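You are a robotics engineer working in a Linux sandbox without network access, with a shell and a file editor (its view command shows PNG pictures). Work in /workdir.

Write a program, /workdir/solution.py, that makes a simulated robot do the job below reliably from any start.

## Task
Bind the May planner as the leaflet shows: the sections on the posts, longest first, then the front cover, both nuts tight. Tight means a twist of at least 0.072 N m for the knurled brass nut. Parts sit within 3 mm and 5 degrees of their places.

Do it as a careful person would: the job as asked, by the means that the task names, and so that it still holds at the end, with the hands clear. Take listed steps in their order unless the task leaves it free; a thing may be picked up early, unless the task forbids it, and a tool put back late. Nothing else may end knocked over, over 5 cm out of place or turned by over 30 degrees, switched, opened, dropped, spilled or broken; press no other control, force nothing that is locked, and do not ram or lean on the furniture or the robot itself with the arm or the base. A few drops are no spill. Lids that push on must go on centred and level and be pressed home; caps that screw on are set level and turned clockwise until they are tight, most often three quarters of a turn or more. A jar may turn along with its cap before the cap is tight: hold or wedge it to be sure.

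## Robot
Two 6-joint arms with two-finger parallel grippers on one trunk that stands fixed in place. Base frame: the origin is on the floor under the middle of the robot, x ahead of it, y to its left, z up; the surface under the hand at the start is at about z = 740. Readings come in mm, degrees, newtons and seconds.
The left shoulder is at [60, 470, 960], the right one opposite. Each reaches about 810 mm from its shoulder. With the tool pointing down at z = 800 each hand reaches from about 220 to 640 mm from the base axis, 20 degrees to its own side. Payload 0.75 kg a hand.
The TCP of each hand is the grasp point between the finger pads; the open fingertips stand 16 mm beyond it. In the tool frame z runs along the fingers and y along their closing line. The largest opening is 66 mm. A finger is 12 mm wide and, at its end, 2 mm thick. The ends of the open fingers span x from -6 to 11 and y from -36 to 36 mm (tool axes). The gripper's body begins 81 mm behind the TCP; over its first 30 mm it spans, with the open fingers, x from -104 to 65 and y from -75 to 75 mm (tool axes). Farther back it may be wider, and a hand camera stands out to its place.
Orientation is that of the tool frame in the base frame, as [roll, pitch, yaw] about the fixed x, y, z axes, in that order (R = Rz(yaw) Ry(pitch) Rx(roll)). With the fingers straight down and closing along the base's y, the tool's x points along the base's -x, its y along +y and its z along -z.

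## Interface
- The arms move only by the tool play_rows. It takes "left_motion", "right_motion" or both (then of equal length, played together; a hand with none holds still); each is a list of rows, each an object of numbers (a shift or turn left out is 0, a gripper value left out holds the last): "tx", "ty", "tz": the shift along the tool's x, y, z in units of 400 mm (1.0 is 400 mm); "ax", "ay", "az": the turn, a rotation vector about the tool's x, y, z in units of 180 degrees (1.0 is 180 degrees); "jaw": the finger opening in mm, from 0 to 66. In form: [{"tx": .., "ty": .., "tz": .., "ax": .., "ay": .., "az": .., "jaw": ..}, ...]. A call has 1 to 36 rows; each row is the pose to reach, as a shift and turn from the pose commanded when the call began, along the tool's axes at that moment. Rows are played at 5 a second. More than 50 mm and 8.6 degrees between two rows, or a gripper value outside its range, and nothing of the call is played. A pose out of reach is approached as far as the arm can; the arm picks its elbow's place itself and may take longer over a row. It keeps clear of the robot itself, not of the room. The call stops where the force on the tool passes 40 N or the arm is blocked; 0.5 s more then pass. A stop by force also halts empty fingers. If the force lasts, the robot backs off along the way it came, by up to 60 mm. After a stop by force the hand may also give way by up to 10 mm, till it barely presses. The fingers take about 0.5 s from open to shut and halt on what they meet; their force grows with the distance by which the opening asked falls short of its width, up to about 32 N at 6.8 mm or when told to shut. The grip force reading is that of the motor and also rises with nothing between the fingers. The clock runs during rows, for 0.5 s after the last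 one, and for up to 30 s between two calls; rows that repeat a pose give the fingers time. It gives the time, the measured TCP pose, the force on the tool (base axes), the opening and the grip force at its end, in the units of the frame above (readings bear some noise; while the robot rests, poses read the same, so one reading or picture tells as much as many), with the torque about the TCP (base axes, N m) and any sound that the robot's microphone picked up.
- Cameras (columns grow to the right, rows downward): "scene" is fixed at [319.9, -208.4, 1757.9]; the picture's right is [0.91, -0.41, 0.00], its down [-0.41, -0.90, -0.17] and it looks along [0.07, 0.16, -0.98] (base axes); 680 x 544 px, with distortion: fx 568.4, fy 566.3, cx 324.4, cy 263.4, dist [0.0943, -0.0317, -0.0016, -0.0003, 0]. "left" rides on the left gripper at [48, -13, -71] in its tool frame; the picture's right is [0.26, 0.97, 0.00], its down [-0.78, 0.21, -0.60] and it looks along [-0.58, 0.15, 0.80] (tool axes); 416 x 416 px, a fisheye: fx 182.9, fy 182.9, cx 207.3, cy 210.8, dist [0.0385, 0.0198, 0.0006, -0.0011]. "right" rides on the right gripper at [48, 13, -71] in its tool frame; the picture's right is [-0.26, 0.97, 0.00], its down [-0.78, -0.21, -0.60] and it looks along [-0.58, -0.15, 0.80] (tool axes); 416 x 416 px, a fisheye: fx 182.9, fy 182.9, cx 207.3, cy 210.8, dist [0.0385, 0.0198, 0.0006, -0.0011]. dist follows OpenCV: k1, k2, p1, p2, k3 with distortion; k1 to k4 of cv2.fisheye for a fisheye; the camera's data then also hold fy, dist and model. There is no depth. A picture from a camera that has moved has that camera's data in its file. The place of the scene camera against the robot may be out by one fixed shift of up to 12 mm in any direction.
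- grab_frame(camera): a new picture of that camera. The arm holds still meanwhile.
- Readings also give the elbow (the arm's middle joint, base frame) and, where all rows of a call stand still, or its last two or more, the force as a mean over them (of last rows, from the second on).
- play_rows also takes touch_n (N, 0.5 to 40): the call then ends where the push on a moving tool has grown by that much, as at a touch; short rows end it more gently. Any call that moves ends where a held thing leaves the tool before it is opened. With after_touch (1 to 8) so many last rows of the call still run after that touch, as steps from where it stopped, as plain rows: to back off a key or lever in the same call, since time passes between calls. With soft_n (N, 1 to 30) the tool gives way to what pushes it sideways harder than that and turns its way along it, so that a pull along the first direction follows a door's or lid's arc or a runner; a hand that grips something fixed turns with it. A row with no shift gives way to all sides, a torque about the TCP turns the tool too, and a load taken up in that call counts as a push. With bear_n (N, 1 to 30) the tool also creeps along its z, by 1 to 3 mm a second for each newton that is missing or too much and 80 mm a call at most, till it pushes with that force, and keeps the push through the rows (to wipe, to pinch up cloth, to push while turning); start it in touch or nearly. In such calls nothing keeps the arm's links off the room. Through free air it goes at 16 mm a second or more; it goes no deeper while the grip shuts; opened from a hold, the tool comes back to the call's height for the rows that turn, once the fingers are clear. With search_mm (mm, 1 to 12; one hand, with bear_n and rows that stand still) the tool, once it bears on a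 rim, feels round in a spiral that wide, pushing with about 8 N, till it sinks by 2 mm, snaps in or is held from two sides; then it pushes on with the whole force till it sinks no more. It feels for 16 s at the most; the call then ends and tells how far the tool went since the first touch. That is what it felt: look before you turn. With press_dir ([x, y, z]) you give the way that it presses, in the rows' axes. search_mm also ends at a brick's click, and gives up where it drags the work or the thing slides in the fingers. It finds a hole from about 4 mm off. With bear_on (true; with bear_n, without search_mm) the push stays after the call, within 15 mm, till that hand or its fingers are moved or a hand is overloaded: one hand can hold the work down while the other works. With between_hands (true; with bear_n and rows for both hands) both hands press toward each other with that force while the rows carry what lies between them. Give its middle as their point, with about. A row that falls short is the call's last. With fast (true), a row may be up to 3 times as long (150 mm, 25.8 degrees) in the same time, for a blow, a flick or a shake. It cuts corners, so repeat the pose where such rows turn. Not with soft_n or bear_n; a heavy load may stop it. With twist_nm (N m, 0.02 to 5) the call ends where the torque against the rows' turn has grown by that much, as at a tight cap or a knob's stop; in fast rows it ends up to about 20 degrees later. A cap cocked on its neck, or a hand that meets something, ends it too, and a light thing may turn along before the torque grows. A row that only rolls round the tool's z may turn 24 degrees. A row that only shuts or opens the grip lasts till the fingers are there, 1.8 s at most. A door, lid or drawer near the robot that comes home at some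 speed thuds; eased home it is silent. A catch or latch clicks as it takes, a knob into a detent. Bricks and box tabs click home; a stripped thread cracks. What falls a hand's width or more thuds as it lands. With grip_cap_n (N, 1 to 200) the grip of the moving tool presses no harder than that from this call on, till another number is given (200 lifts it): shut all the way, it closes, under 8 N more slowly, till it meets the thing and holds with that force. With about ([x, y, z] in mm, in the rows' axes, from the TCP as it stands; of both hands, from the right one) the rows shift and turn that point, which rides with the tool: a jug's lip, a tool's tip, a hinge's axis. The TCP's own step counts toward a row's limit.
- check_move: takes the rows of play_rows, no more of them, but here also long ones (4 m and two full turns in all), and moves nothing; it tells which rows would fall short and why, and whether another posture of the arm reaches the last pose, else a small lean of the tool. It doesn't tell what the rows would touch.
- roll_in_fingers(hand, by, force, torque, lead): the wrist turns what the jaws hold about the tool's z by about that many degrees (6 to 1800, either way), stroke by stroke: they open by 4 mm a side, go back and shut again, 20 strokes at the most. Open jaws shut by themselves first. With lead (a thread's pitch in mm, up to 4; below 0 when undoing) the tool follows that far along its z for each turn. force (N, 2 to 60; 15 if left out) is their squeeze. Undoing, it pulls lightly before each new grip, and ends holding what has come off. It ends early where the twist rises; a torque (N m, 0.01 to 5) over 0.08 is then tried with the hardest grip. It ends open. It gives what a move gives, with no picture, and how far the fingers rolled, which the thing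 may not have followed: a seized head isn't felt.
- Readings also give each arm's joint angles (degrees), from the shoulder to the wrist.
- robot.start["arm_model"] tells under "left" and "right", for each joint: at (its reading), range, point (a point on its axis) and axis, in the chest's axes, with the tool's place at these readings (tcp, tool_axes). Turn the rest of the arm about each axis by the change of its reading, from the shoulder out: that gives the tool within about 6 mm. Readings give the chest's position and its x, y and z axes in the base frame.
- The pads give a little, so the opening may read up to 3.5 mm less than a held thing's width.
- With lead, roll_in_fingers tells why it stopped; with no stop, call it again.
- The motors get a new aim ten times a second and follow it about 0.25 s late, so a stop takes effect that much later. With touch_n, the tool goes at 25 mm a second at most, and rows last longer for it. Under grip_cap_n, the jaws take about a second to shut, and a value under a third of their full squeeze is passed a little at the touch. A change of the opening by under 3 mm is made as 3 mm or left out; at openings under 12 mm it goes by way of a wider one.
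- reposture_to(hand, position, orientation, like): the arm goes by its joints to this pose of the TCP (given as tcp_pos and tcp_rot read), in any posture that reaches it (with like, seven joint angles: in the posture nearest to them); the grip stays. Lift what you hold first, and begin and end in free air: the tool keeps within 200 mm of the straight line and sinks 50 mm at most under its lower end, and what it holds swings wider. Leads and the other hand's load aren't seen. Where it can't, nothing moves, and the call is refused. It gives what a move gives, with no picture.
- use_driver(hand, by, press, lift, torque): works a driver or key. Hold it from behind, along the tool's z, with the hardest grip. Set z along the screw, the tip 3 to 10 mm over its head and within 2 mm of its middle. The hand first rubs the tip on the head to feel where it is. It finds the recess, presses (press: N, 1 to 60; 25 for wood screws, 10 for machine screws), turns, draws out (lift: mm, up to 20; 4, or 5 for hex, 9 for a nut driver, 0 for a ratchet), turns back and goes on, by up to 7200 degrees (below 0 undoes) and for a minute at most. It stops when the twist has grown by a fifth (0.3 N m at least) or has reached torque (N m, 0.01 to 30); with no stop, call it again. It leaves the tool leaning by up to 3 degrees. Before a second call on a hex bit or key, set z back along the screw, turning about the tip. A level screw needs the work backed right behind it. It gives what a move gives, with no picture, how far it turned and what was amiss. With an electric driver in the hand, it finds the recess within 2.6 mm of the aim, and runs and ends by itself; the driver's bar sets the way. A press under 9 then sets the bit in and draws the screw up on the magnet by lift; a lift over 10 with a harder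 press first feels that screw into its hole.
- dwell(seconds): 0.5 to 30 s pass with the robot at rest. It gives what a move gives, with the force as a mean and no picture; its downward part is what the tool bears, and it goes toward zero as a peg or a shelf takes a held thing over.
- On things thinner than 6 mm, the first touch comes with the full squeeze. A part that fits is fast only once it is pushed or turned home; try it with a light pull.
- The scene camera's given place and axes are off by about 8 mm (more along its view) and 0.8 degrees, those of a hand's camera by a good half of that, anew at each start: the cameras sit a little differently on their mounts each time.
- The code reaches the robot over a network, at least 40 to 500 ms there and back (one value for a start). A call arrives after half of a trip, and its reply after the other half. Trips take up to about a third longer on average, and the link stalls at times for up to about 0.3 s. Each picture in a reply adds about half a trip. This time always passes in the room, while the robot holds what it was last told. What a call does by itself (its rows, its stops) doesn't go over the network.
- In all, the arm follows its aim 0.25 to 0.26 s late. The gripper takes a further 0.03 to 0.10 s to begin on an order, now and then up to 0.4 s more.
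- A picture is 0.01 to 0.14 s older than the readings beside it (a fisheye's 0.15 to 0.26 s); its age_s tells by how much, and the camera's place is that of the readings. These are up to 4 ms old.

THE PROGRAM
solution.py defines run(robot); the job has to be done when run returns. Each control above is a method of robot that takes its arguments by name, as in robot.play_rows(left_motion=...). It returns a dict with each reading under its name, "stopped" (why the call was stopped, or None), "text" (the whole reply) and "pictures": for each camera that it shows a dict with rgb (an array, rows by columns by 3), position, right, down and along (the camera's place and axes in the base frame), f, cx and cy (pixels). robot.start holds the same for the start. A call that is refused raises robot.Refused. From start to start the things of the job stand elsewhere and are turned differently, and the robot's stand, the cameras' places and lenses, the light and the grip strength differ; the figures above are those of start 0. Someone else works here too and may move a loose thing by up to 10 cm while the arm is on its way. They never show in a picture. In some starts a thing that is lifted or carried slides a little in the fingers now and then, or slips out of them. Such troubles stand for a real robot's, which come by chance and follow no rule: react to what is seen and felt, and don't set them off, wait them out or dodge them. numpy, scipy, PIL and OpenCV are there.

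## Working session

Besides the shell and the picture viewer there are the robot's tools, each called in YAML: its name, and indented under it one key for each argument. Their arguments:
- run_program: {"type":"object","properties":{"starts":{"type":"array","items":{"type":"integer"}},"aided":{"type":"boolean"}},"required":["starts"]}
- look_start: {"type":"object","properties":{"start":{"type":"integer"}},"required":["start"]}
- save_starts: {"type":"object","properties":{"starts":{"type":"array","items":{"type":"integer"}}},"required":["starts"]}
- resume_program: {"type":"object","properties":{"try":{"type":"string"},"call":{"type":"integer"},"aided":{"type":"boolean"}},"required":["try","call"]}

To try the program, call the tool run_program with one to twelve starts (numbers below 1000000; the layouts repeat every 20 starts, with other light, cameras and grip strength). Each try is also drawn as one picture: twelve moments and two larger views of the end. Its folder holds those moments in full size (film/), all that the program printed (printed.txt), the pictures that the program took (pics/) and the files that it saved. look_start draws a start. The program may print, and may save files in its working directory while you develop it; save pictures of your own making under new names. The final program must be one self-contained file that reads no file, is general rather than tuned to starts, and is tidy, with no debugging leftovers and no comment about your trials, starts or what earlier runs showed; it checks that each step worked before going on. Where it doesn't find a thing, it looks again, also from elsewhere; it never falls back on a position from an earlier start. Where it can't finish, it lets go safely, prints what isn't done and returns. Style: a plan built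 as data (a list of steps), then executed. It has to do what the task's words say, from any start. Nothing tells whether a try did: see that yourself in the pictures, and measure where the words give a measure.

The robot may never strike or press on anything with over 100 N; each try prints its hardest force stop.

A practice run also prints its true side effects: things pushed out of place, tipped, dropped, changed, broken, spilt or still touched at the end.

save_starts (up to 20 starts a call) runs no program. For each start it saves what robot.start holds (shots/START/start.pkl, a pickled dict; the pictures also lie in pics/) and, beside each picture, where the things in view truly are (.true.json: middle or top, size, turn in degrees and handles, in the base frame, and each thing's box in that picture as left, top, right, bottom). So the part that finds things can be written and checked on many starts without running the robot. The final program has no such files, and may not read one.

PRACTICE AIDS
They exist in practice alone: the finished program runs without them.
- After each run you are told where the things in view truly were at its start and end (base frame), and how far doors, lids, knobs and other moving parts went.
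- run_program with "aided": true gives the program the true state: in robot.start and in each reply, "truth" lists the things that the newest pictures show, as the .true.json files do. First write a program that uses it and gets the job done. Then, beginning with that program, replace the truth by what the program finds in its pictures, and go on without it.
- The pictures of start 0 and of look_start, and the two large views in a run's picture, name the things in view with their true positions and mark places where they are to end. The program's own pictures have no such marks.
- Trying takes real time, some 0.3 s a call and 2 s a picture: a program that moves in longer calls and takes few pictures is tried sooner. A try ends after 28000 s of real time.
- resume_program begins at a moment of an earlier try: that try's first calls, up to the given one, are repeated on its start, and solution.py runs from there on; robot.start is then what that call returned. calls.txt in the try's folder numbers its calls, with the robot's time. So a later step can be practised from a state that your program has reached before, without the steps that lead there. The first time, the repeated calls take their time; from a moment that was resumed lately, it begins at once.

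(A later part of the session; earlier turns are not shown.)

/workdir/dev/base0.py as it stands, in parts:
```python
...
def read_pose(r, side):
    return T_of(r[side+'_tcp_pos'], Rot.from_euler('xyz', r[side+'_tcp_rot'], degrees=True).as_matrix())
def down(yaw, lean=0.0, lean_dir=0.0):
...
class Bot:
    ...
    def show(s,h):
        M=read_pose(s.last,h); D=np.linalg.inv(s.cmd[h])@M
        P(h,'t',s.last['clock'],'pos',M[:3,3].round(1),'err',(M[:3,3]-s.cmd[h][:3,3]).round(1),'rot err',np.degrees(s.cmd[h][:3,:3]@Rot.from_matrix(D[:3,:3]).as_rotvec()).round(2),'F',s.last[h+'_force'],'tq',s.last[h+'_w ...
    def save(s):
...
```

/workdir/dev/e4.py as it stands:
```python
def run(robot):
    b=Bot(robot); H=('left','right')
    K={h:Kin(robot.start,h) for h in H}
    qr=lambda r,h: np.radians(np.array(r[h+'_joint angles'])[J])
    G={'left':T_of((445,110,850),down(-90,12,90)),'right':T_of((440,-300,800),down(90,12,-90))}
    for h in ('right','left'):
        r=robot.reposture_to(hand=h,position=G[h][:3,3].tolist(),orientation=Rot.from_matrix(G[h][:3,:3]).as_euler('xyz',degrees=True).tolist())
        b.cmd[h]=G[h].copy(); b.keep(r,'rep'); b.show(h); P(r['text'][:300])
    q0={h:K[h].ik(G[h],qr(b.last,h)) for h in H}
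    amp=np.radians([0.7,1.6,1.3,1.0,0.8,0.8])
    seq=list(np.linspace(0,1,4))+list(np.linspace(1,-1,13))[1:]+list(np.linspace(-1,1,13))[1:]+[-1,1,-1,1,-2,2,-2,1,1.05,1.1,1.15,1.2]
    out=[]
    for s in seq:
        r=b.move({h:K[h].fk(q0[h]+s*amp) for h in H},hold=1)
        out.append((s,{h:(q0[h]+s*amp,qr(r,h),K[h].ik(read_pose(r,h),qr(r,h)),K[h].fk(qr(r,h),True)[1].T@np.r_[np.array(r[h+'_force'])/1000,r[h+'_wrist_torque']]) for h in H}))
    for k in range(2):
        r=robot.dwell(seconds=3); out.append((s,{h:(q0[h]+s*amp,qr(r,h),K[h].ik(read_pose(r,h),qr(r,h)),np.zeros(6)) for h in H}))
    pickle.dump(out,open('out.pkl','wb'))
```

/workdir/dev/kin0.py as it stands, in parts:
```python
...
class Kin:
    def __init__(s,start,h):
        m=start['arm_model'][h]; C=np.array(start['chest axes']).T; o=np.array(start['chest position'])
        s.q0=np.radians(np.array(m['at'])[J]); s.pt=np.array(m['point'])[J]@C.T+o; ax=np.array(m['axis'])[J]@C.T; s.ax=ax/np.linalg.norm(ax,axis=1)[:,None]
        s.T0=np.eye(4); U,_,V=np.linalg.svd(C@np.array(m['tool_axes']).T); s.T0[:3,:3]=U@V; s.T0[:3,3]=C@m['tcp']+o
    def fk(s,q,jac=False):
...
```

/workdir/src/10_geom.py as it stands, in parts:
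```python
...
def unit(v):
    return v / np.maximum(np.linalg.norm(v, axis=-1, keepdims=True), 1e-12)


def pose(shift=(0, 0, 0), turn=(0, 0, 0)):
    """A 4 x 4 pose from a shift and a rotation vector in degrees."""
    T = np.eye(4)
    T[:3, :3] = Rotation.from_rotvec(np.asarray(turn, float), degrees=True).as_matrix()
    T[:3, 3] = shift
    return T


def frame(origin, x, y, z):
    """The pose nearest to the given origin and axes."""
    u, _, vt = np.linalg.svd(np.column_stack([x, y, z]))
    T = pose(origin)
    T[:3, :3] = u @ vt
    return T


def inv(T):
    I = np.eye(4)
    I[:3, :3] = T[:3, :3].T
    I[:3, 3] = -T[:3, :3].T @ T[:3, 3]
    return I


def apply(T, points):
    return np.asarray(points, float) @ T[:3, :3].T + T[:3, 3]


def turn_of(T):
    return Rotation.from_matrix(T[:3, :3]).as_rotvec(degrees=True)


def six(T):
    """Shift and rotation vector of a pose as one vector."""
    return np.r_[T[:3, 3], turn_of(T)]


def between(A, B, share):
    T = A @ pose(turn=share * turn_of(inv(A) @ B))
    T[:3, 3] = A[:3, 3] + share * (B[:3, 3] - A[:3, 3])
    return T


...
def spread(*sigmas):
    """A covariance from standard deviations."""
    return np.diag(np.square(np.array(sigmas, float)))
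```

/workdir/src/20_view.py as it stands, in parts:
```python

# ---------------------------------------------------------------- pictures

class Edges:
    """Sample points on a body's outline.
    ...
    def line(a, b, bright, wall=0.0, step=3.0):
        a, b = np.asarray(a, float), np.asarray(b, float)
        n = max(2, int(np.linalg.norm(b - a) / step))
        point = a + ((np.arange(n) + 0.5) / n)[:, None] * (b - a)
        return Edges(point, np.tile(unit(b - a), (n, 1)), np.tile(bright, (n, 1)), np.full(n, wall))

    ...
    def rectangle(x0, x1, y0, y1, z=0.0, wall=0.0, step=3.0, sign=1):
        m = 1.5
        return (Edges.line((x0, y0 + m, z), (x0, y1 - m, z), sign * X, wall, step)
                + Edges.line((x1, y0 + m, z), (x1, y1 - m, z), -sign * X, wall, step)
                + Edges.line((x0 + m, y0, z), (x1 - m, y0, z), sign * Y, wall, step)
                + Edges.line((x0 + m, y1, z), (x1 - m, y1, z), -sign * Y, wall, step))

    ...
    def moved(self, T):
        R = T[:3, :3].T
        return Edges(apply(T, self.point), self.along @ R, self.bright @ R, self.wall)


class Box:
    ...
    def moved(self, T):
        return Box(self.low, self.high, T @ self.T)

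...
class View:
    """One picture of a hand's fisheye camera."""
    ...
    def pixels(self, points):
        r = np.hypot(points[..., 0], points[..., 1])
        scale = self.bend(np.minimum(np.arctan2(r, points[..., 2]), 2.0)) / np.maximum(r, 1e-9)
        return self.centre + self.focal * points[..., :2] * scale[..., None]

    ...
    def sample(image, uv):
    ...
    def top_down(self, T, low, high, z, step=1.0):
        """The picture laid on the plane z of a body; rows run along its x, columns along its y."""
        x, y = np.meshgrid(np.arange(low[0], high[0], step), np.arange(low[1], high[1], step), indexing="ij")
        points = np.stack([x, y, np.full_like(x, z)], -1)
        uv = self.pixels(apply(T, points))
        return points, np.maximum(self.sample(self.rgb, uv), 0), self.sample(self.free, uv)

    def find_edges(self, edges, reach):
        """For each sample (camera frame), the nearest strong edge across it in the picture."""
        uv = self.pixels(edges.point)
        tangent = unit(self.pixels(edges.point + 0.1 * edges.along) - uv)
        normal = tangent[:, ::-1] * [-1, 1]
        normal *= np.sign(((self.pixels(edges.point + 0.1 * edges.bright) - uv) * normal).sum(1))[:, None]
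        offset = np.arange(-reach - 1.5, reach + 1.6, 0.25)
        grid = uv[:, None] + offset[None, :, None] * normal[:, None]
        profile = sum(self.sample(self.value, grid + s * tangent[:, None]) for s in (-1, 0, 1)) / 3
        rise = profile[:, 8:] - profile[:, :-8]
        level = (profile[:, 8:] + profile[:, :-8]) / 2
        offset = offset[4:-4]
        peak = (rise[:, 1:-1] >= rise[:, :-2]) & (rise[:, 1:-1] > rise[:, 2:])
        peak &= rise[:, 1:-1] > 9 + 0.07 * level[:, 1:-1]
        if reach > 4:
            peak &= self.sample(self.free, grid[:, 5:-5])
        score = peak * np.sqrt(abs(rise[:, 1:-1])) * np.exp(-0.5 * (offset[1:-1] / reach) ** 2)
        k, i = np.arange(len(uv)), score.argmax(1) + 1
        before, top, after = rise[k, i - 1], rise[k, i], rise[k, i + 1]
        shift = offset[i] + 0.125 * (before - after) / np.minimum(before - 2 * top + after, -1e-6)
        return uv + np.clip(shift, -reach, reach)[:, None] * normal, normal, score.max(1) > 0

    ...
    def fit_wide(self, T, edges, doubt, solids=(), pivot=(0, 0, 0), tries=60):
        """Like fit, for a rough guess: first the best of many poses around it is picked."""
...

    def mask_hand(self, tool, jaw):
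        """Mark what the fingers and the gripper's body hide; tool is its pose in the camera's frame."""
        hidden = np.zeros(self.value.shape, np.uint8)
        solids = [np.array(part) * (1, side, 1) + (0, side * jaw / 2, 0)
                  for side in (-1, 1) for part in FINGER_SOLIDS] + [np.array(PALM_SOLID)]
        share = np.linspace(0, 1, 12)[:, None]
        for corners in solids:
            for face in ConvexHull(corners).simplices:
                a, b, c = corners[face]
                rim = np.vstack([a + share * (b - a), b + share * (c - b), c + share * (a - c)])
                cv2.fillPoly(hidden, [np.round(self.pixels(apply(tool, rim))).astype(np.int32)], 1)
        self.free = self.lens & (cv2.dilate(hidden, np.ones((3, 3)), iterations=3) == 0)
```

```bash
cd /workdir; cat > src/30_arm.py <<'EOF'


# ---------------------------------------------------------------- arms

class Chain:
    """An arm's kinematics, in the frame of its readings."""

    def __init__(self, start, side):
        model = start["arm_model"][side]
        chest = frame(start["chest position"], *start["chest axes"])
        self.rest = np.radians(model["at"])[JOINTS]
        self.limits = np.radians(model["range"])[JOINTS]
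        self.points = apply(chest, model["point"])[JOINTS]
        self.axes = unit(np.array(model["axis"])[JOINTS] @ chest[:3, :3].T)
        self.tool = chest @ frame(model["tcp"], *model["tool_axes"])
        self.shoulder = self.points[1]

    def forward(self, q):
        """The tool's pose at these joint angles, and the Jacobian there."""
        turns = Rotation.from_rotvec(self.axes * (q - self.rest)[:, None]).as_matrix()
        T, axes, points = np.eye(4), [], []
        for axis, point, turn in zip(self.axes, self.points, turns):
            axes.append(T[:3, :3] @ axis)
            points.append(apply(T, point))
            link = np.eye(4)
            link[:3, :3], link[:3, 3] = turn, point - turn @ point
            T = T @ link
        T = T @ self.tool
        return T, np.vstack([np.cross(axes, T[:3, 3] - np.array(points)).T, np.array(axes).T])

    def solve(self, goal, q):
        """The joint angles nearest to q that reach the goal, or come closest to it."""
        weight = np.array([1, 1, 1, 200, 200, 200])
        for _ in range(40):
            T, J = self.forward(q)
            miss = np.r_[goal[:3, 3] - T[:3, 3], np.radians(turn_of(goal @ inv(T)))] * weight
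            J = J * weight[:, None]
            step = np.linalg.solve(J.T @ J + 25 * np.eye(6), J.T @ miss)
            q = np.clip(q + step * min(1, 0.3 / max(abs(step).max(), 1e-9)), *self.limits.T)
            if abs(step).max() < 2e-5:
                break
        return q


class Arm:
    """One arm with its camera.

    The joints are soft and stick, so each aim leads the wanted pose by the sag that was last
    seen and by the friction in the direction of travel. The readings are off from the truth
    in a smooth way, so each picture of the board leaves an anchor that ties them to it.
    """

    def __init__(self, robot, side):
        self.robot, self.side = robot, side
        self.sign = 1 if side == "left" else -1
        self.chain = Chain(robot.start, side)
        self.note(robot.start)
        self.aim = self.goal = self.read
        self.sag, self.slack = -SAG, np.zeros(6)
        self.given_mount = inv(self.read) @ View(robot.start["pictures"][side]).read
        self.mount = self.given_mount
        self.anchors = []

    def note(self, reply):
        self.read = pose(reply[self.side + "_tcp_pos"])
        self.read[:3, :3] = Rotation.from_euler("xyz", reply[self.side + "_tcp_rot"], degrees=True).as_matrix()
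        self.q = self.chain.solve(self.read, np.radians(reply[self.side + "_joint angles"])[JOINTS])
        self.jaw = reply[self.side + "_gripper_width"]
        self.force = np.array(reply[self.side + "_force"])

    def aims(self, path):
        """The poses to command so that the readings follow the path."""
        q, aims = self.chain.solve(self.goal, self.q), []
        for T in path:
            ahead = self.chain.solve(T, q)
            self.slack = np.clip(self.slack + 6 * (ahead - q), -FRICTION, FRICTION)
            aims.append(self.chain.forward(ahead + self.sag + self.slack)[0])
            q = ahead
        self.goal = path[-1]
        return aims

    def learn_sag(self):
        lead = self.chain.solve(self.aim, self.q) - self.q - self.slack
        self.sag, self.goal = np.clip(lead, -MOST_SAG, MOST_SAG), self.read

    def lose_aim(self):
        """After a call that moved the aim by itself, take it to be where the arm rests."""
        self.slack = np.zeros(6)
        self.aim, self.goal = self.chain.forward(self.q + self.sag)[0], self.read

    def jump(self, goal):
        """Go through free air by the joints; this also makes the aim known again."""
        q = self.chain.solve(goal, self.q)
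        like = np.insert(np.degrees(q), 2, 0.0)
        aim = self.chain.forward(q - SAG)[0]
        self.note(self.robot.reposture_to(
            hand=self.side, position=aim[:3, 3].tolist(), like=like.tolist(),
            orientation=Rotation.from_matrix(aim[:3, :3]).as_euler("xyz", degrees=True).tolist()))
        self.aim, self.goal, self.sag, self.slack = aim, self.read, -SAG, np.zeros(6)

    def picture(self):
        view = View(self.robot.grab_frame(camera=self.side)["pictures"][self.side])
        view.mask_hand(inv(self.mount), self.jaw)
        return view

    def plane(self, T):
        """The turn of the arm's own vertical plane when the tool is at T."""
        out = apply(T, -WRIST * Z) - self.chain.shoulder
        return pose(turn=np.degrees(np.arctan2(out[1], out[0])) * Z)[:3, :3]


def drive(routes, pace=FREE_PACE, jaw=None, hold=1, free=True, **options):
    """Take arms together through waypoints (poses as read); pace is in mm a row.

    Returns why the robot stopped on the way, or None.
    """
    paths = {arm: [] for arm in routes}
    corners = {arm: [arm.goal] + list(route) for arm, route in routes.items()}
    for k in range(len(next(iter(routes.values())))):
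        legs = np.array([six(inv(c[k]) @ c[k + 1]) for c in corners.values()])
        count = int(np.ceil(max(np.linalg.norm(legs[:, :3], axis=1).max() / pace,
                                np.linalg.norm(legs[:, 3:], axis=1).max() / ROW_TURN, 1)))
        for arm, c in corners.items():
            paths[arm] += [between(c[k], c[k + 1], (i + 1) / count) for i in range(count)]
    aims = {arm: arm.aims(path + path[-1:] * hold) for arm, path in paths.items()}
    robot = next(iter(routes)).robot
    for first in range(0, len(next(iter(aims.values()))), MOST_ROWS):
        rows = {}
        for arm in routes:
            part = aims[arm][first:first + MOST_ROWS]
            rows[arm.side + "_motion"] = [row(inv(arm.aim) @ T, jaw) for T in part]
            arm.aim = part[-1]
        reply = robot.play_rows(**rows, **options)
        for arm in routes:
            arm.note(reply)
        if reply["stopped"]:
            for arm in routes:
                arm.lose_aim()
            return reply["stopped"]
    if free:
        for arm in routes:
            arm.learn_sag()
    return None


def row(step, jaw):
    values = np.r_[step[:3, 3] / 400, turn_of(step) / 180]
    entry = dict(zip(("tx", "ty", "tz", "ax", "ay", "az"), values.tolist()))
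    return entry if jaw is None else dict(entry, jaw=float(jaw))
EOF
cat > src/00_head.py <<'EOF'
import cv2
import numpy as np
from scipy.spatial import ConvexHull
from scipy.spatial.transform import Rotation

# The robot
JOINTS = [0, 1, 3, 4, 5, 6]
FRICTION = np.radians([0.25, 0.6, 0.3, 0.15, 0.1, 0.2])
SAG = np.radians([0, 0.9, 0.5, 0, 0.1, 0])
MOST_SAG = np.radians(3)
WRIST = 200
MOST_ROWS, ROW_TURN = 36, 6.0
FREE_PACE, CARRY_PACE, NEAR_PACE, FINE_PACE = 28.0, 18.0, 5.0, 1.5
OPEN = 66
LENS_CIRCLE = 0.505
EDGE_NOISE = 0.35
FINGER_TIP = (3.4, 0, 16.3)
FINGER_OUTLINE = (  # from, to (y outward from the pad), the share that is used, the free side
    ((8.21, -0.04, 16.25), (-1.45, -0.04, 16.25), (0.25, 0.75), (0, 0, 1)),
    ((-1.45, -0.04, 16.25), (-25.91, 6.78, -50.76), (0.05, 0.9), (-1, 0, 0)),
    ((8.21, 2.09, 16.25), (16.99, 21.16, -27.48), (0.06, 0.75), (1, 1, 0)))
FINGER_SOLIDS = (
    [(8.2, 0, 16.3), (-1.5, 0, 16.3), (8.2, 2.1, 16.3), (-1.5, 2.1, 16.3), (18, 5.5, -35), (18, 24, -35),
     (-27, 6.5, -53), (-27, 26, -53), (18, 7, -75), (18, 27, -75), (-20, 7, -75), (-20, 27, -75)],
    [(18, 6, -33), (18, 27, -33), (24, 6, -38), (24, 27, -38), (26, 6, -46), (26, 27, -46),
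     (24, 6, -53), (24, 27, -53), (18, 6, -58), (18, 27, -58)])
PALM_SOLID = [(x, y, z) for x in (-104, 15) for y in (-75, 75) for z in (-70, -100)]

# The binding board, in its own frame: the origin is the middle of its top
TABLE_HEIGHT = 740
BOARD_SIZE = (330, 740, 9)
CRADLE_X, CRADLE_HALF_WIDTH, CRADLE_ENDS, CRADLE_TOP = 50, 35.8, (84, 108.3), 15
BACK_BOARD_LENGTH = 200
POST_TOP = 53

# The planner's parts; a leaf's frame lies on its top, in the middle of its punched end
LEAF_WIDTH = 55
HOLES, HOLE_RADIUS = ((18, -14), (18, -88)), 3
LEAF_REST = 9
NUT_RADIUS, NUT_HEIGHT = 8, 12
EOF
cat > src/40_board.py <<'EOF'


# ---------------------------------------------------------------- the board

def finger_edges(jaw):
    edges = Edges()
    for side in (-1, 1):
        flip, out = np.array([1, side, 1]), side * jaw / 2 * Y
        for a, b, (start, end), free in FINGER_OUTLINE:
            a, b = a * flip + out, b * flip + out
            edges += Edges.line(a + start * (b - a), a + end * (b - a), unit(free * flip), step=1.5)
    return edges


def board_edges():
    width, length, _ = BOARD_SIZE
    edges = Edges.rectangle(-width / 2, width / 2, -length / 2, length / 2, step=6, sign=-1)
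    near, far = CRADLE_ENDS
    for side in (-1, 1):
        x = CRADLE_X + side * LEAF_WIDTH / 2
        edges += Edges.line((x, 3 - near, CRADLE_TOP), (x, near - 3, CRADLE_TOP), -side * X, 3, 4)
        edges += Edges.line((CRADLE_X + 2 - CRADLE_HALF_WIDTH, side * far, CRADLE_TOP),
                            (CRADLE_X - 2 + CRADLE_HALF_WIDTH, side * far, CRADLE_TOP), -side * Y, CRADLE_TOP, 2)
        x = CRADLE_X + side * CRADLE_HALF_WIDTH
        for end in (-1, 1):
            edges += Edges.line((x, end * (near + 2), CRADLE_TOP), (x, end * (far - 2), CRADLE_TOP),
                                -side * X, CRADLE_TOP, 2)
    return edges


def greenness(rgb):
    return (rgb[..., 1] - rgb[..., 0]) / (rgb[..., 1] + rgb[..., 0] + 10)


def search_board(views):
    """The rough pose of the green board on the table, from the cameras' places as read."""
    step, low, high = 10, np.array([100, -700]), np.array([900, 700])
    middle, best = np.r_[(low + high) / 2, TABLE_HEIGHT + BOARD_SIZE[2]], (-np.inf, None)
    size = (BOARD_SIZE[1] // step | 1, BOARD_SIZE[0] // step | 1)
    for yaw in range(-30, 31, 3):
        T, vote = pose(middle, yaw * Z), 0
        for view in views:
            points, rgb, free = view.top_down(inv(view.read) @ T, low - middle[:2], high - middle[:2], 0, step)
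            green = greenness(rgb)
            vote = vote + free * (rgb.max(-1) > 45) * ((green > 0.03) * 1.0 - (green < -0.06))
        score = cv2.boxFilter(vote, -1, size, borderType=cv2.BORDER_CONSTANT)
        if score.max() > best[0]:
            best = score.max(), T @ pose(points[np.unravel_index(score.argmax(), score.shape)])
    return best[1] if best[0] > 0.15 else None


class Anchor:
    """A camera's pose as read, its true pose on the board and the doubt that was left."""

    def __init__(self, arm, read, true, doubt):
        self.arm, self.camera, self.doubt = arm, true, doubt
        self.read = read @ inv(arm.given_mount)

    @property
    def true(self):
        return self.camera @ inv(self.arm.mount)

    def doubt_at(self, read):
        step = six(inv(self.read) @ read)
        far = np.linalg.norm(step[:3]) + 3 * np.linalg.norm(step[3:])
        return self.doubt + spread(*[0.15 + 0.02 * far] * 3, *[0.06 + 0.008 * far] * 3)


class Board:
    """Where the board lies, and how each arm's readings map onto it."""

    def __init__(self, arms, guess):
        self.arms, self.edges = arms, board_edges()
        self.T = guess
        for arm in arms:
            read = arm.read @ arm.given_mount
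            arm.anchors = [Anchor(arm, read, inv(guess) @ read, spread(25, 25, 8, 4, 4, 5))]

    @staticmethod
    def anchor(arm, read):
        return min(arm.anchors, key=lambda anchor: np.trace(anchor.doubt_at(read)[:3, :3]))

    def error(self, arm, read, anchor):
        """The shift and the turn that lead from a reading to the true pose (base axes)."""
        true = self.T @ anchor.true
        swing = arm.plane(read) @ arm.plane(anchor.read).T
        return true[:3, 3] - anchor.read[:3, 3], swing @ true[:3, :3] @ anchor.read[:3, :3].T @ swing.T

    def true_of(self, arm, read):
        """The tool's pose on the board for a reading."""
        shift, turn = self.error(arm, read, self.anchor(arm, read))
        return inv(self.T) @ frame(read[:3, 3] + shift, *(turn @ read[:3, :3]).T)

    def read_of(self, arm, true):
        """The reading at which the tool has this pose on the board."""
        read = true = self.T @ true
        for _ in range(3):
            shift, turn = self.error(arm, read, self.anchor(arm, read))
            read = frame(true[:3, 3] - shift, *(turn.T @ true[:3, :3]).T)
        return read

    def track(self, arm, view, solids=(), held=()):
        """Find the board in a picture and keep that as an anchor; view.board is its pose there."""
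        read = view.read @ inv(arm.given_mount)
        tool, doubt = self.true_of(arm, read), self.anchor(arm, read).doubt_at(read)
        view.board = inv(tool @ arm.mount)
        for widen in (0, 1):
            doubt = doubt + widen * spread(25, 25, 5, 2, 2, 4)
            hiding = [solid.moved(view.board) for solid in solids] + [solid.moved(inv(arm.mount)) for solid in held]
            if np.trace(doubt[:3, :3]) > 30:
                fit = view.fit_wide(view.board, self.edges, doubt, hiding, tool[:3, 3])
            else:
                fit = view.fit(view.board, self.edges, doubt, (5, 3, 2), hiding, tool[:3, 3])
            TRACE("track", arm.side, view, fit, self.edges, hiding, tool)
            if fit.used >= 60 and fit.share > 0.45:
                if widen:
                    for other in self.arms:
                        self.unsettle(other, spread(10, 10, 0, 0, 0, 1))
                view.board = fit.T
                arm.anchors.append(Anchor(arm, view.read, inv(fit.T), fit.cov))
                return True
        return False

    @staticmethod
    def unsettle(arm, doubt):
        for anchor in arm.anchors:
            anchor.doubt = anchor.doubt + doubt

    def shift_to(self, T, doubt):
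        """Carry the anchors over to where the board is thought to have been slid."""
        for arm in self.arms:
            for anchor in arm.anchors:
                anchor.camera = inv(T) @ self.T @ anchor.camera
            self.unsettle(arm, doubt)
        self.T = T

    def register(self):
        """Set the board's pose from each arm's last anchor; the hands should be far apart."""
        for arm in self.arms:
            arm.anchors = arm.anchors[-1:]
        read = np.array([arm.anchors[0].read[:3, 3] for arm in self.arms])
        true = np.array([arm.anchors[0].true[:3, 3] for arm in self.arms])
        a, b = read[0] - read[1], true[0] - true[1]
        self.T = pose(turn=np.degrees(np.arctan2(a[1], a[0]) - np.arctan2(b[1], b[0])) * Z)
        self.T[:3, 3] = (read - apply(self.T, true)).mean(0)
EOF
python - <<'EOF'
s=open('/workdir/src/20_view.py').read()
s=s.replace('''    def mask_hand(''','''    def best_shift(self, T, edges, shifts):
        """T, moved by that one of the shifts (body axes) at which the edges show most contrast."""
        uv = self.pixels(apply(T, edges.point + shifts[:, None]))
        across = 2 * self.across(edges.moved(T))[1]
        bright, dark = self.sample(self.value, uv + across), self.sample(self.value, uv - across)
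        contrast = np.clip((bright - dark) / (bright + dark + 20), -0.2, 0.4)
        return T @ pose(shifts[(contrast * self.sample(self.free, uv)).sum(1).argmax()])

    def mask_hand(''')
s=s.replace('''    def find_edges(self, edges, reach):
        """For each sample (camera frame), the nearest strong edge across it in the picture."""
        uv = self.pixels(edges.point)
        tangent = unit(self.pixels(edges.point + 0.1 * edges.along) - uv)
        normal = tangent[:, ::-1] * [-1, 1]
        normal *= np.sign(((self.pixels(edges.point + 0.1 * edges.bright) - uv) * normal).sum(1))[:, None]
''','''    def across(self, edges):
        """The samples' pixels and the direction from there to the brighter side."""
        uv = self.pixels(edges.point)
        normal = unit(self.pixels(edges.point + 0.1 * edges.along) - uv)[:, ::-1] * [-1, 1]
        return uv, normal * np.sign(((self.pixels(edges.point + 0.1 * edges.bright) - uv) * normal).sum(1))[:, None]

    def find_edges(self, edges, reach):
        """For each sample (camera frame), the nearest strong edge across it in the picture."""
        uv, normal = self.across(edges)
        tangent = normal[:, ::-1] * [-1, 1]
''')
open('/workdir/src/20_view.py','w').write(s)
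s=open('/workdir/src/10_geom.py').read()
s+='''

def lattice(*spans):
    """All shifts on a grid; each span is (half width, step) along one axis."""
    return np.stack(np.meshgrid(*[np.arange(-half, half + 0.01, step) for half, step in spans]), -1).reshape(-1, 3)
'''
open('/workdir/src/10_geom.py','w').write(s)
EOF
cat > dev/lib.py <<'EOF'
import glob,pickle,os,sys,json
for _f in sorted(glob.glob('/workdir/src/*.py')): exec(compile(open(_f).read(),_f,'exec'))
exec(open('/workdir/dev/draw.py').read())
def TRACE(*a): pass
EOF
cat > dev/draw.py <<'EOF'
np.set_printoptions(precision=2,suppress=True,linewidth=200)
def save(fn,im): cv2.imwrite(fn,np.clip(im,0,255).astype(np.uint8)[...,::-1])
def draw(v,sets,k=2,mask=True):
    im=cv2.resize(v.rgb,None,fx=k,fy=k,interpolation=cv2.INTER_CUBIC).clip(0,255).astype(np.uint8).copy()
    if mask:
        cs,_=cv2.findContours(cv2.resize(v.free.astype(np.uint8),None,fx=k,fy=k,interpolation=cv2.INTER_NEAREST),cv2.RETR_LIST,cv2.CHAIN_APPROX_NONE); cv2.drawContours(im,cs,-1,(255,255,0),1)
    for P,col in sets:
        for u in v.pixels(P): cv2.circle(im,tuple(np.round(((u+.5)*k-.5)*4).astype(int).tolist()),3,col,-1,shift=2)
    return im
def grid(ims,cols):
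    h=max(i.shape[0] for i in ims); w=max(i.shape[1] for i in ims); M=np.zeros((h*((len(ims)+cols-1)//cols),w*cols,3),np.uint8)
    for i,im in enumerate(ims): M[(i//cols)*h:(i//cols)*h+im.shape[0],(i%cols)*w:(i%cols)*w+im.shape[1]]=np.clip(im,0,255)
    return M
EOF
cat > /tmp/t1.py <<'EOF'
exec(open('/workdir/dev/lib.py').read())
import time
class R: pass
ims=[]
for S in (0,6,8):
    L=pickle.load(open(f'runs/006_start{S}/log.pkl','rb'))
    r=R(); r.start=pickle.load(open(f'shots/{S}/start.pkl','rb'))
    arms=[Arm(r,'left'),Arm(r,'right')]
    def pic(i):
        rep=L[i][2]; h=list(rep['pictures'])[0]; a=arms[h=='right']; a.note(rep); v=View(rep['pictures'][h]); v.mask_hand(inv(a.mount),a.jaw); return a,v
    vs=[pic(1),pic(2)]
    t=time.time(); g=search_board([v for a,v in vs]); print(S,'search',six(g),time.time()-t)
    B=Board(arms,g)
    def TRACE(tag,side,view,fit,edges,hid,tool):
        d=six(inv(fit.T)@inv(arms[side=='right'].mount)@inv(tool)); d[:3]=(inv(fit.T)@inv(arms[side=='right'].mount))[:3,3]-tool[:3,3]
        if S==0 or fit.share<.6: print('  ',side,fit.used,fit.seen,'rms %.2f'%fit.rms,'inn',d,'sig',fit.sigma)
    for a,v in vs: B.track(a,v)
    B.register(); print(six(B.T))
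    for k,a in enumerate(arms):
        T,doubt=inv(a.given_mount),spread(5,5,6,.35,.35,.35)
        for n,i in enumerate((4+k,10+k)):
            _,v=pic(i); v.free=v.lens; e=finger_edges(a.jaw)
            if n==0: T=v.best_shift(T,e[::2],lattice((14,2),(14,2),(18,2)))
            f=v.fit(T,e,doubt,(5,3,2,2)); T,doubt=f.T,f.cov
            print('  cal',a.side,f.used,f.seen,'%.2f'%f.rms,inv(T)[:3,3],f.sigma)
        a.mount=inv(T)
    for i in (4,5): B.track(*pic(i))
    B.register(); print(six(B.T))
    for i in (19,20,22,23,25,26,31,32,34,35,41,43,45,47,67,69,72,74,76): 
        a,v=pic(i); B.track(a,v)
        if i in(19,20) and S!=6:
            s=a.sign
            ims.append(v.top_down(v.board,(-190,200*s-220),(190,200*s+220),13)[1])
save('/tmp/m.png',grid(ims,4))
EOF
python /tmp/t1.py
```

```text
Traceback (most recent call last):
  File "/tmp/t1.py", line 12, in <module>
    t=time.time(); g=search_board([v for a,v in vs]); print(S,'search',six(g),time.time()-t)
                                                                       ~~~^^^
  File "/workdir/src/10_geom.py", line 45, in six
    return np.r_[T[:3, 3], turn_of(T)]
                 ~^^^^^^^
TypeError: 'NoneType' object is not subscriptable
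```

View /tmp/m.png

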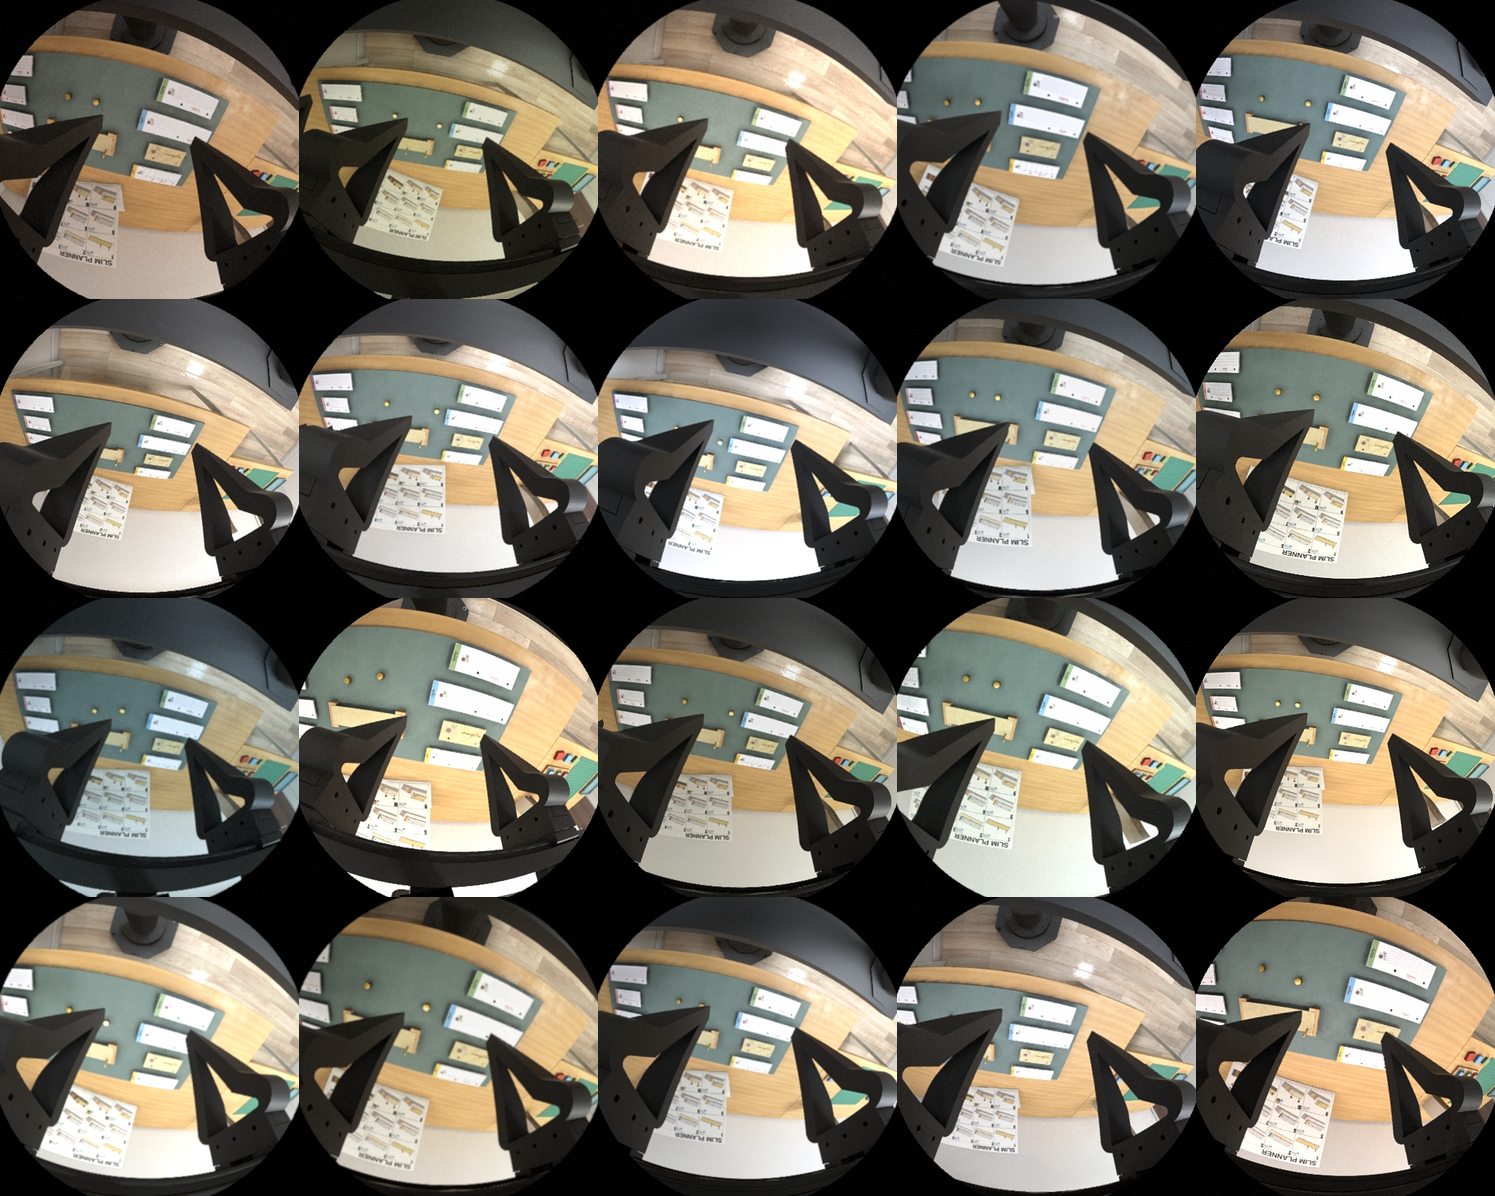

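```bash
cd /workdir; cat > /tmp/t2.py <<'EOF'
exec(open('/workdir/dev/lib.py').read())
class R: pass
def truth(S):
    j=json.load(open(glob.glob(f'shots/{S}/pics/*scene*.true.json')[0])); return j
C={**{s:(440,-25) for s in range(20)},**{s:(490,-25) for s in (1,3,15)},2:(540,-25),5:(540,-25),7:(490,-75),16:(440,-75),17:(440,-75),18:(540,-75)}
for S in range(20):
    r=R(); r.start=pickle.load(open(f'shots/{S}/start.pkl','rb')); o=f'{S}'
    for h in ('left','right'):
        a=Arm(r,h); v=View(r.start['pictures'][h]); v.mask_hand(inv(a.mount),a.jaw)
        T=inv(v.read)@pose((*C[S],749))
        p,rgb,fr=v.top_down(T,(-140,-120),(-20,120),0,5); g=greenness(rgb)[fr]; val=rgb.max(-1)[fr]
        p,rgb,fr=v.top_down(T,(-150,a.sign*480-60),(150,a.sign*480+60),0,5); w=greenness(rgb)[fr]
        o+=' | board g %.3f val %3d wood g %.3f val %3d'%(np.median(g),np.median(val),np.median(w),np.median(rgb.max(-1)[fr]))
    print(o)
EOF
python /tmp/t2.py
```

```text
0 | board g 0.026 val  95 wood g -0.118 val 201 | board g 0.025 val 127 wood g -0.142 val 188
1 | board g 0.062 val 117 wood g -0.080 val 216 | board g 0.056 val 126 wood g -0.119 val 157
2 | board g 0.035 val 155 wood g -0.028 val 254 | board g 0.046 val 157 wood g -0.120 val 195
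3 | board g 0.074 val 109 wood g -0.081 val 215 | board g 0.077 val 117 wood g -0.097 val 155
4 | board g 0.079 val 130 wood g -0.074 val 248 | board g 0.060 val 113 wood g -0.120 val 143
5 | board g 0.058 val 131 wood g -0.095 val 236 | board g 0.047 val 108 wood g -0.115 val 144
6 | board g 0.061 val 145 wood g -0.073 val 254 | board g 0.031 val 146 wood g -0.141 val 187
7 | board g 0.081 val 152 wood g -0.048 val 254 | board g 0.092 val 134 wood g -0.083 val 148
8 | board g 0.085 val 131 wood g -0.063 val 231 | board g 0.106 val 153 wood g -0.061 val 159
9 | board g 0.065 val 131 wood g -0.085 val 245 | board g 0.053 val 121 wood g -0.121 val 153
10 | board g 0.121 val 111 wood g -0.042 val 183 | board g 0.069 val 124 wood g -0.111 val 163
11 | board g 0.058 val 139 wood g -0.072 val 254 | board g -0.002 val 143 wood g -0.168 val 197
12 | board g 0.063 val 112 wood g -0.090 val 211 | board g 0.052 val 142 wood g -0.126 val 169
13 | board g 0.087 val 144 wood g -0.050 val 253 | board g 0.066 val 136 wood g -0.105 val 159
14 | board g 0.055 val 139 wood g -0.087 val 254 | board g 0.071 val 165 wood g -0.103 val 202
15 | board g 0.069 val 155 wood g -0.038 val 254 | board g 0.055 val 143 wood g -0.108 val 181
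16 | board g 0.055 val 111 wood g -0.084 val 233 | board g 0.056 val 106 wood g -0.111 val 147
17 | board g 0.072 val 126 wood g -0.058 val 253 | board g 0.044 val 138 wood g -0.118 val 177
18 | board g 0.060 val 140 wood g -0.087 val 246 | board g 0.053 val 142 wood g -0.112 val 180
19 | board g 0.045 val 124 wood g -0.106 val 245 | board g 0.060 val 129 wood g -0.108 val 167
```

```bash
cd /workdir; python - <<'EOF'
s=open('/workdir/src/40_board.py').read()
a=s.index('def search_board'); b=s.index('class Anchor')
s=s[:a]+'''def search_board(views):
    """The rough pose of the board, greener than the table round it, from the cameras as read."""
    step, half = 10, np.array([400, 700])
    inner = (BOARD_SIZE[1] // step | 1, BOARD_SIZE[0] // step | 1)
    best = (0.012 * inner[0] * inner[1], None)
    for yaw in range(-30, 31, 3):
        T, vote = pose((500, 0, TABLE_HEIGHT + BOARD_SIZE[2]), yaw * Z), 0
        for view in views:
            points, rgb, free = view.top_down(inv(view.read) @ T, -half, half, 0, step)
            green, free = greenness(rgb), free & (rgb.max(-1) > 55)
            vote = vote + free * np.clip(green - np.percentile(green[free], (10, 90)).mean(), -0.06, 0.06)
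        inside, around = (cv2.boxFilter(vote, -1, (inner[0] + rim, inner[1] + rim), normalize=False,
                                        borderType=cv2.BORDER_CONSTANT) for rim in (0, 10))
        score = 2 * inside - around
        if score.max() > best[0]:
            best = score.max(), T @ pose(points[np.unravel_index(score.argmax(), score.shape)])
    return best[1]


'''+s[b:]
open('/workdir/src/40_board.py','w').write(s)
EOF
rm /tmp/m.png; python /tmp/t1.py
```

```text
0 search [439.04 -16.83 749.     0.     0.    -3.  ] 0.04620528221130371
   left 94 115 rms 0.24 inn [ 3.79 13.47 -7.33 -1.69  0.32 -1.03] sig [8.06 3.45 3.52 1.25 1.33 0.75]
   right 91 128 rms 0.28 inn [ 4.84  0.62  7.86  2.05 -1.08 -1.25] sig [2.27 0.95 0.42 0.26 0.44 0.13]
[434.36 -23.67 748.74   0.     0.    -3.04]
  cal left 127 130 0.11 [ 44.33 -11.22 -64.16] [0.04 0.03 0.09 0.08 0.1  0.06]
  cal left 130 130 0.10 [ 44.35 -11.18 -64.21] [0.03 0.02 0.07 0.05 0.07 0.05]
  cal right 130 130 0.07 [ 46.87   9.48 -70.89] [0.04 0.04 0.1  0.08 0.1  0.07]
  cal right 130 130 0.08 [ 46.89   9.52 -70.89] [0.03 0.02 0.08 0.05 0.08 0.05]
   left 45 46 rms 0.10 inn [ 9.91 -2.08  5.75 -1.34 -1.06  2.07] sig [7.43 3.15 4.55 1.31 1.11 0.4 ]
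   left 46 47 rms 0.12 inn [22.99 -3.89  8.75  0.06  1.19  1.3 ] sig [15.05  4.03  7.1   1.74  2.45  0.79]
   right 36 44 rms 0.35 inn [-0.64  0.84 -3.13 -0.2  -0.62  3.08] sig [5.   3.15 4.33 1.42 1.72 0.61]
   right 41 45 rms 0.35 inn [21.77 -2.79  2.13  0.65 -0.36  3.18] sig [19.64  6.25  6.66  2.62  2.65  0.98]
[432.04 -23.   745.56   0.     0.    -3.25]
   left 52 96 rms 0.20 inn [13.13  0.03  8.64 -1.36  1.03  0.99] sig [2.54 1.23 0.7  0.35 0.63 0.28]
   left 53 101 rms 0.11 inn [25.71  2.23  8.57 -2.12  3.83  2.22] sig [4.8  1.67 0.75 0.53 1.1  0.45]
   right 27 94 rms 0.37 inn [ 2.19  0.27  1.44  0.31 -0.77  0.05] sig [2.95 2.09 1.17 0.58 0.74 0.37]
   right 74 91 rms 0.27 inn [26.1  12.95  0.04 -4.18 -4.01  1.87] sig [1.53 0.72 0.62 0.16 0.38 0.1 ]
   left 55 55 rms 0.17 inn [11.19 11.13  6.16 -1.74  2.31  2.84] sig [3.15 3.89 4.98 1.91 1.25 0.82]
   left 53 53 rms 0.16 inn [8.58 6.3  4.97 0.88 0.8  1.77] sig [3.52 6.86 7.19 2.68 1.44 1.03]
   right 7 56 rms 0.37 inn [ 0.61 -1.88  1.07 -1.2  -0.02 -0.72] sig [2.45 2.3  2.41 0.91 1.1  0.96]
   right 61 72 rms 0.12 inn [61.47 18.11 10.04  0.28  0.45  1.06] sig [1.08 0.5  0.5  0.16 0.29 0.16]
   left 32 51 rms 0.05 inn [ 7.79  5.37  2.72 -0.36  1.21  1.8 ] sig [8.53 3.44 4.76 1.48 1.71 1.29]
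   left 33 52 rms 0.07 inn [ 3.78  1.03  3.97  1.16 -0.2   0.72] sig [10.01  5.94  6.91  2.06  2.3   1.78]
   right 29 71 rms 0.10 inn [ 0.04 -1.48  1.32 -0.72 -0.14 -0.17] sig [2.07 1.55 1.62 0.55 0.59 0.5 ]
   right 51 72 rms 0.12 inn [18.99 -4.39  2.    0.47 -0.2  -0.12] sig [3.51 6.62 5.22 1.75 1.03 0.86]
   left 85 85 rms 0.11 inn [  5.83 -20.41  24.16  -1.04   1.47   0.9 ] sig [0.36 0.6  0.65 0.16 0.16 0.06]
   right 10 40 rms 0.40 inn [-1.7  -5.1  -1.73 -3.55 -2.03  0.02] sig [2.82 4.31 4.31 1.31 1.46 0.5 ]
   right 44 66 rms 0.14 inn [-41.72  -1.37  10.86  -0.86   0.91  -1.5 ] sig [0.86 8.62 3.59 2.64 0.63 0.34]
   left 78 112 rms 0.17 inn [  3.96  13.27 -11.68   1.07  -1.46  -0.35] sig [0.25 0.36 0.26 0.08 0.07 0.05]
   right 35 119 rms 0.23 inn [ 0.66  1.76  1.1  -4.3  -0.17 -0.84] sig [2.69 3.53 2.38 0.84 0.89 0.62]
   right 48 131 rms 0.24 inn [-14.2  -13.81   6.69   1.36   4.33  -3.46] sig [2.67 4.97 5.55 0.53 1.13 0.65]
   left 255 291 rms 0.10 inn [-10.06  20.69 -19.08  -0.03  -0.09  -0.75] sig [0.09 0.11 0.06 0.02 0.03 0.03]
   left 211 244 rms 0.14 inn [ 0.12  0.24 -0.06 -0.01 -0.05  0.22] sig [0.07 0.11 0.07 0.02 0.03 0.03]
   left 202 235 rms 0.15 inn [0.06 0.   0.04 0.01 0.   0.01] sig [0.06 0.11 0.07 0.02 0.03 0.03]
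   left 204 238 rms 0.16 inn [ 0.06 -0.1  -0.09  0.02 -0.02 -0.02] sig [0.06 0.1  0.07 0.02 0.03 0.03]
   left 115 153 rms 0.15 inn [ 1.73  2.84 -0.2   0.21 -0.28  0.62] sig [0.19 0.17 0.08 0.02 0.06 0.06]
   left 310 334 rms 0.15 inn [ 1.65 -2.04  1.42 -0.03  0.21  0.06] sig [0.06 0.08 0.05 0.02 0.03 0.02]
   right 83 291 rms 0.44 inn [31.63  3.65  4.12  0.79 -3.02 -0.9 ] sig [0.8  6.03 0.78 0.39 0.18 0.09]
   right 98 308 rms 0.41 inn [32.79 53.63  2.42 -2.19 -2.74 -1.3 ] sig [0.64 0.36 0.76 0.1  0.2  0.04]
   right 82 283 rms 0.41 inn [28.95 52.13  6.42 -1.33 -4.57 -0.98] sig [0.45 0.32 0.6  0.08 0.16 0.04]
   right 85 283 rms 0.44 inn [29.11 52.38  6.36 -1.35 -4.55 -0.97] sig [0.44 0.31 0.61 0.08 0.16 0.04]
   right 76 271 rms 0.42 inn [32.58 44.38 -0.82 -1.42 -3.25 -0.93] sig [0.61 0.64 0.87 0.1  0.22 0.04]
   right 76 274 rms 0.46 inn [32.69 45.44 -0.68 -1.47 -3.26 -0.94] sig [0.62 0.64 0.93 0.11 0.22 0.04]
6 search [430. -20. 749.   0.   0.   0.] 0.04905891418457031
[417.25 -23.92 741.57   0.     0.     1.32]
  cal left 130 130 0.10 [ 49.09 -16.06 -74.54] [0.05 0.04 0.12 0.09 0.11 0.07]
  cal left 130 130 0.12 [ 49.09 -16.04 -74.58] [0.04 0.02 0.09 0.06 0.08 0.06]
  cal right 130 130 0.08 [ 48.18  11.32 -69.75] [0.04 0.04 0.1  0.08 0.1  0.07]
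  cal right 130 130 0.09 [ 48.19  11.35 -69.8 ] [0.03 0.02 0.08 0.06 0.08 0.05]
[417.99 -24.99 743.13   0.     0.     0.85]
   left 36 99 rms 0.13 inn [ 0.32 -3.55 -2.32  0.44 -0.28 -0.37] sig [2.56 1.9  1.38 0.44 0.73 0.36]
   right 37 91 rms 0.23 inn [-7.31  6.79 -1.62 -1.5  -0.79  0.18] sig [2.79 2.15 1.27 0.56 0.79 0.39]
   left 29 52 rms 0.17 inn [-21.24  -8.48   0.04   0.68   0.28  -0.94] sig [2.19 1.52 1.54 0.83 0.53 0.54]
   right 24 54 rms 0.17 inn [-0.95  1.63 -0.74  0.53  0.78  0.24] sig [1.96 2.46 2.17 0.83 0.88 0.76]
   left 42 76 rms 0.34 inn [-11.67  -6.38   8.64   0.12   3.09   1.45] sig [0.83 2.25 2.81 0.3  0.5  0.13]
   right 29 69 rms 0.29 inn [-15.4    0.68  -1.61  -0.04  -0.96   0.21] sig [0.62 2.72 2.87 1.06 0.42 0.31]
   right 50 109 rms 0.23 inn [ 0.15 -0.6   0.18 -0.46 -0.19 -0.18] sig [2.85 1.78 2.08 0.34 0.52 0.32]
   left 76 323 rms 0.34 inn [-22.37   8.06 -16.18   0.24  -2.84  -2.62] sig [0.92 0.2  0.18 0.04 0.14 0.12]
   right 72 369 rms 0.30 inn [ 3.    3.47  6.72  2.3   0.54 -2.53] sig [0.48 0.5  0.55 0.05 0.14 0.07]
8 search [440. -30. 749.   0.   0.   0.] 0.046260833740234375
[424.22 -20.5  747.28   0.     0.    -1.95]
  cal left 129 130 0.08 [ 51.45 -17.71 -67.94] [0.05 0.04 0.11 0.09 0.1  0.08]
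  cal left 130 130 0.08 [ 51.46 -17.74 -67.95] [0.04 0.02 0.08 0.06 0.08 0.06]
  cal right 130 130 0.07 [ 48.62  15.61 -72.09] [0.04 0.04 0.11 0.08 0.1  0.07]
  cal right 130 130 0.08 [ 48.63  15.61 -72.1 ] [0.03 0.02 0.09 0.06 0.08 0.05]
[427.72 -21.71 746.62   0.     0.    -1.99]
   left 43 96 rms 0.11 inn [ 0.58 -1.42  0.39 -0.11 -0.21  0.18] sig [5.24 1.83 0.39 0.66 1.06 0.56]
   left 50 91 rms 0.14 inn [-60.01  -1.33  -0.73   0.05  -0.58  -0.02] sig [10.22  5.21  6.15  1.86  2.19  1.1 ]
   right 37 105 rms 0.21 inn [-1.35  2.3  -2.54 -1.39  0.89 -0.04] sig [2.64 1.47 1.06 0.39 0.67 0.31]
   right 43 103 rms 0.25 inn [-1.46  2.43 -4.54 -1.76  1.76 -0.42] sig [2.12 1.2  0.86 0.32 0.57 0.21]
   left 31 57 rms 0.11 inn [ 1.8   0.22  1.04 -0.57  0.18  0.67] sig [3.48 2.4  1.63 0.85 0.8  0.67]
   right 36 61 rms 0.18 inn [-0.74  2.63  0.5   0.5   0.51 -1.3 ] sig [3.54 2.2  1.51 0.75 0.81 0.54]
   right 49 92 rms 0.35 inn [-1.95 -4.92 -0.67  0.58  2.91 -2.52] sig [0.53 2.88 3.63 0.26 0.66 0.45]
   right 77 143 rms 0.22 inn [-19.79  11.99  12.68  -2.17   0.33  -0.5 ] sig [0.84 0.42 0.16 0.11 0.2  0.08]
```

```bash
cd /workdir; cat > /tmp/t3.py <<'EOF'
exec(open('/workdir/dev/lib.py').read())
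class R: pass
S=0
L=pickle.load(open(f'runs/006_start{S}/log.pkl','rb'))
r=R(); r.start=pickle.load(open(f'shots/{S}/start.pkl','rb'))
arms=[Arm(r,'left'),Arm(r,'right')]
ims=[]
for i in (1,2,4,19,25,41,43,74):
    rep=L[i][2]; h=list(rep['pictures'])[0]; a=arms[h=='right']; a.note(rep); v=View(rep['pictures'][h]); v.mask_hand(inv(a.mount),a.jaw)
    ims.append(draw(v,[],1))
save('/tmp/m.png',grid(ims,4))
EOF
python /tmp/t3.py
```

```text
(no output)
```

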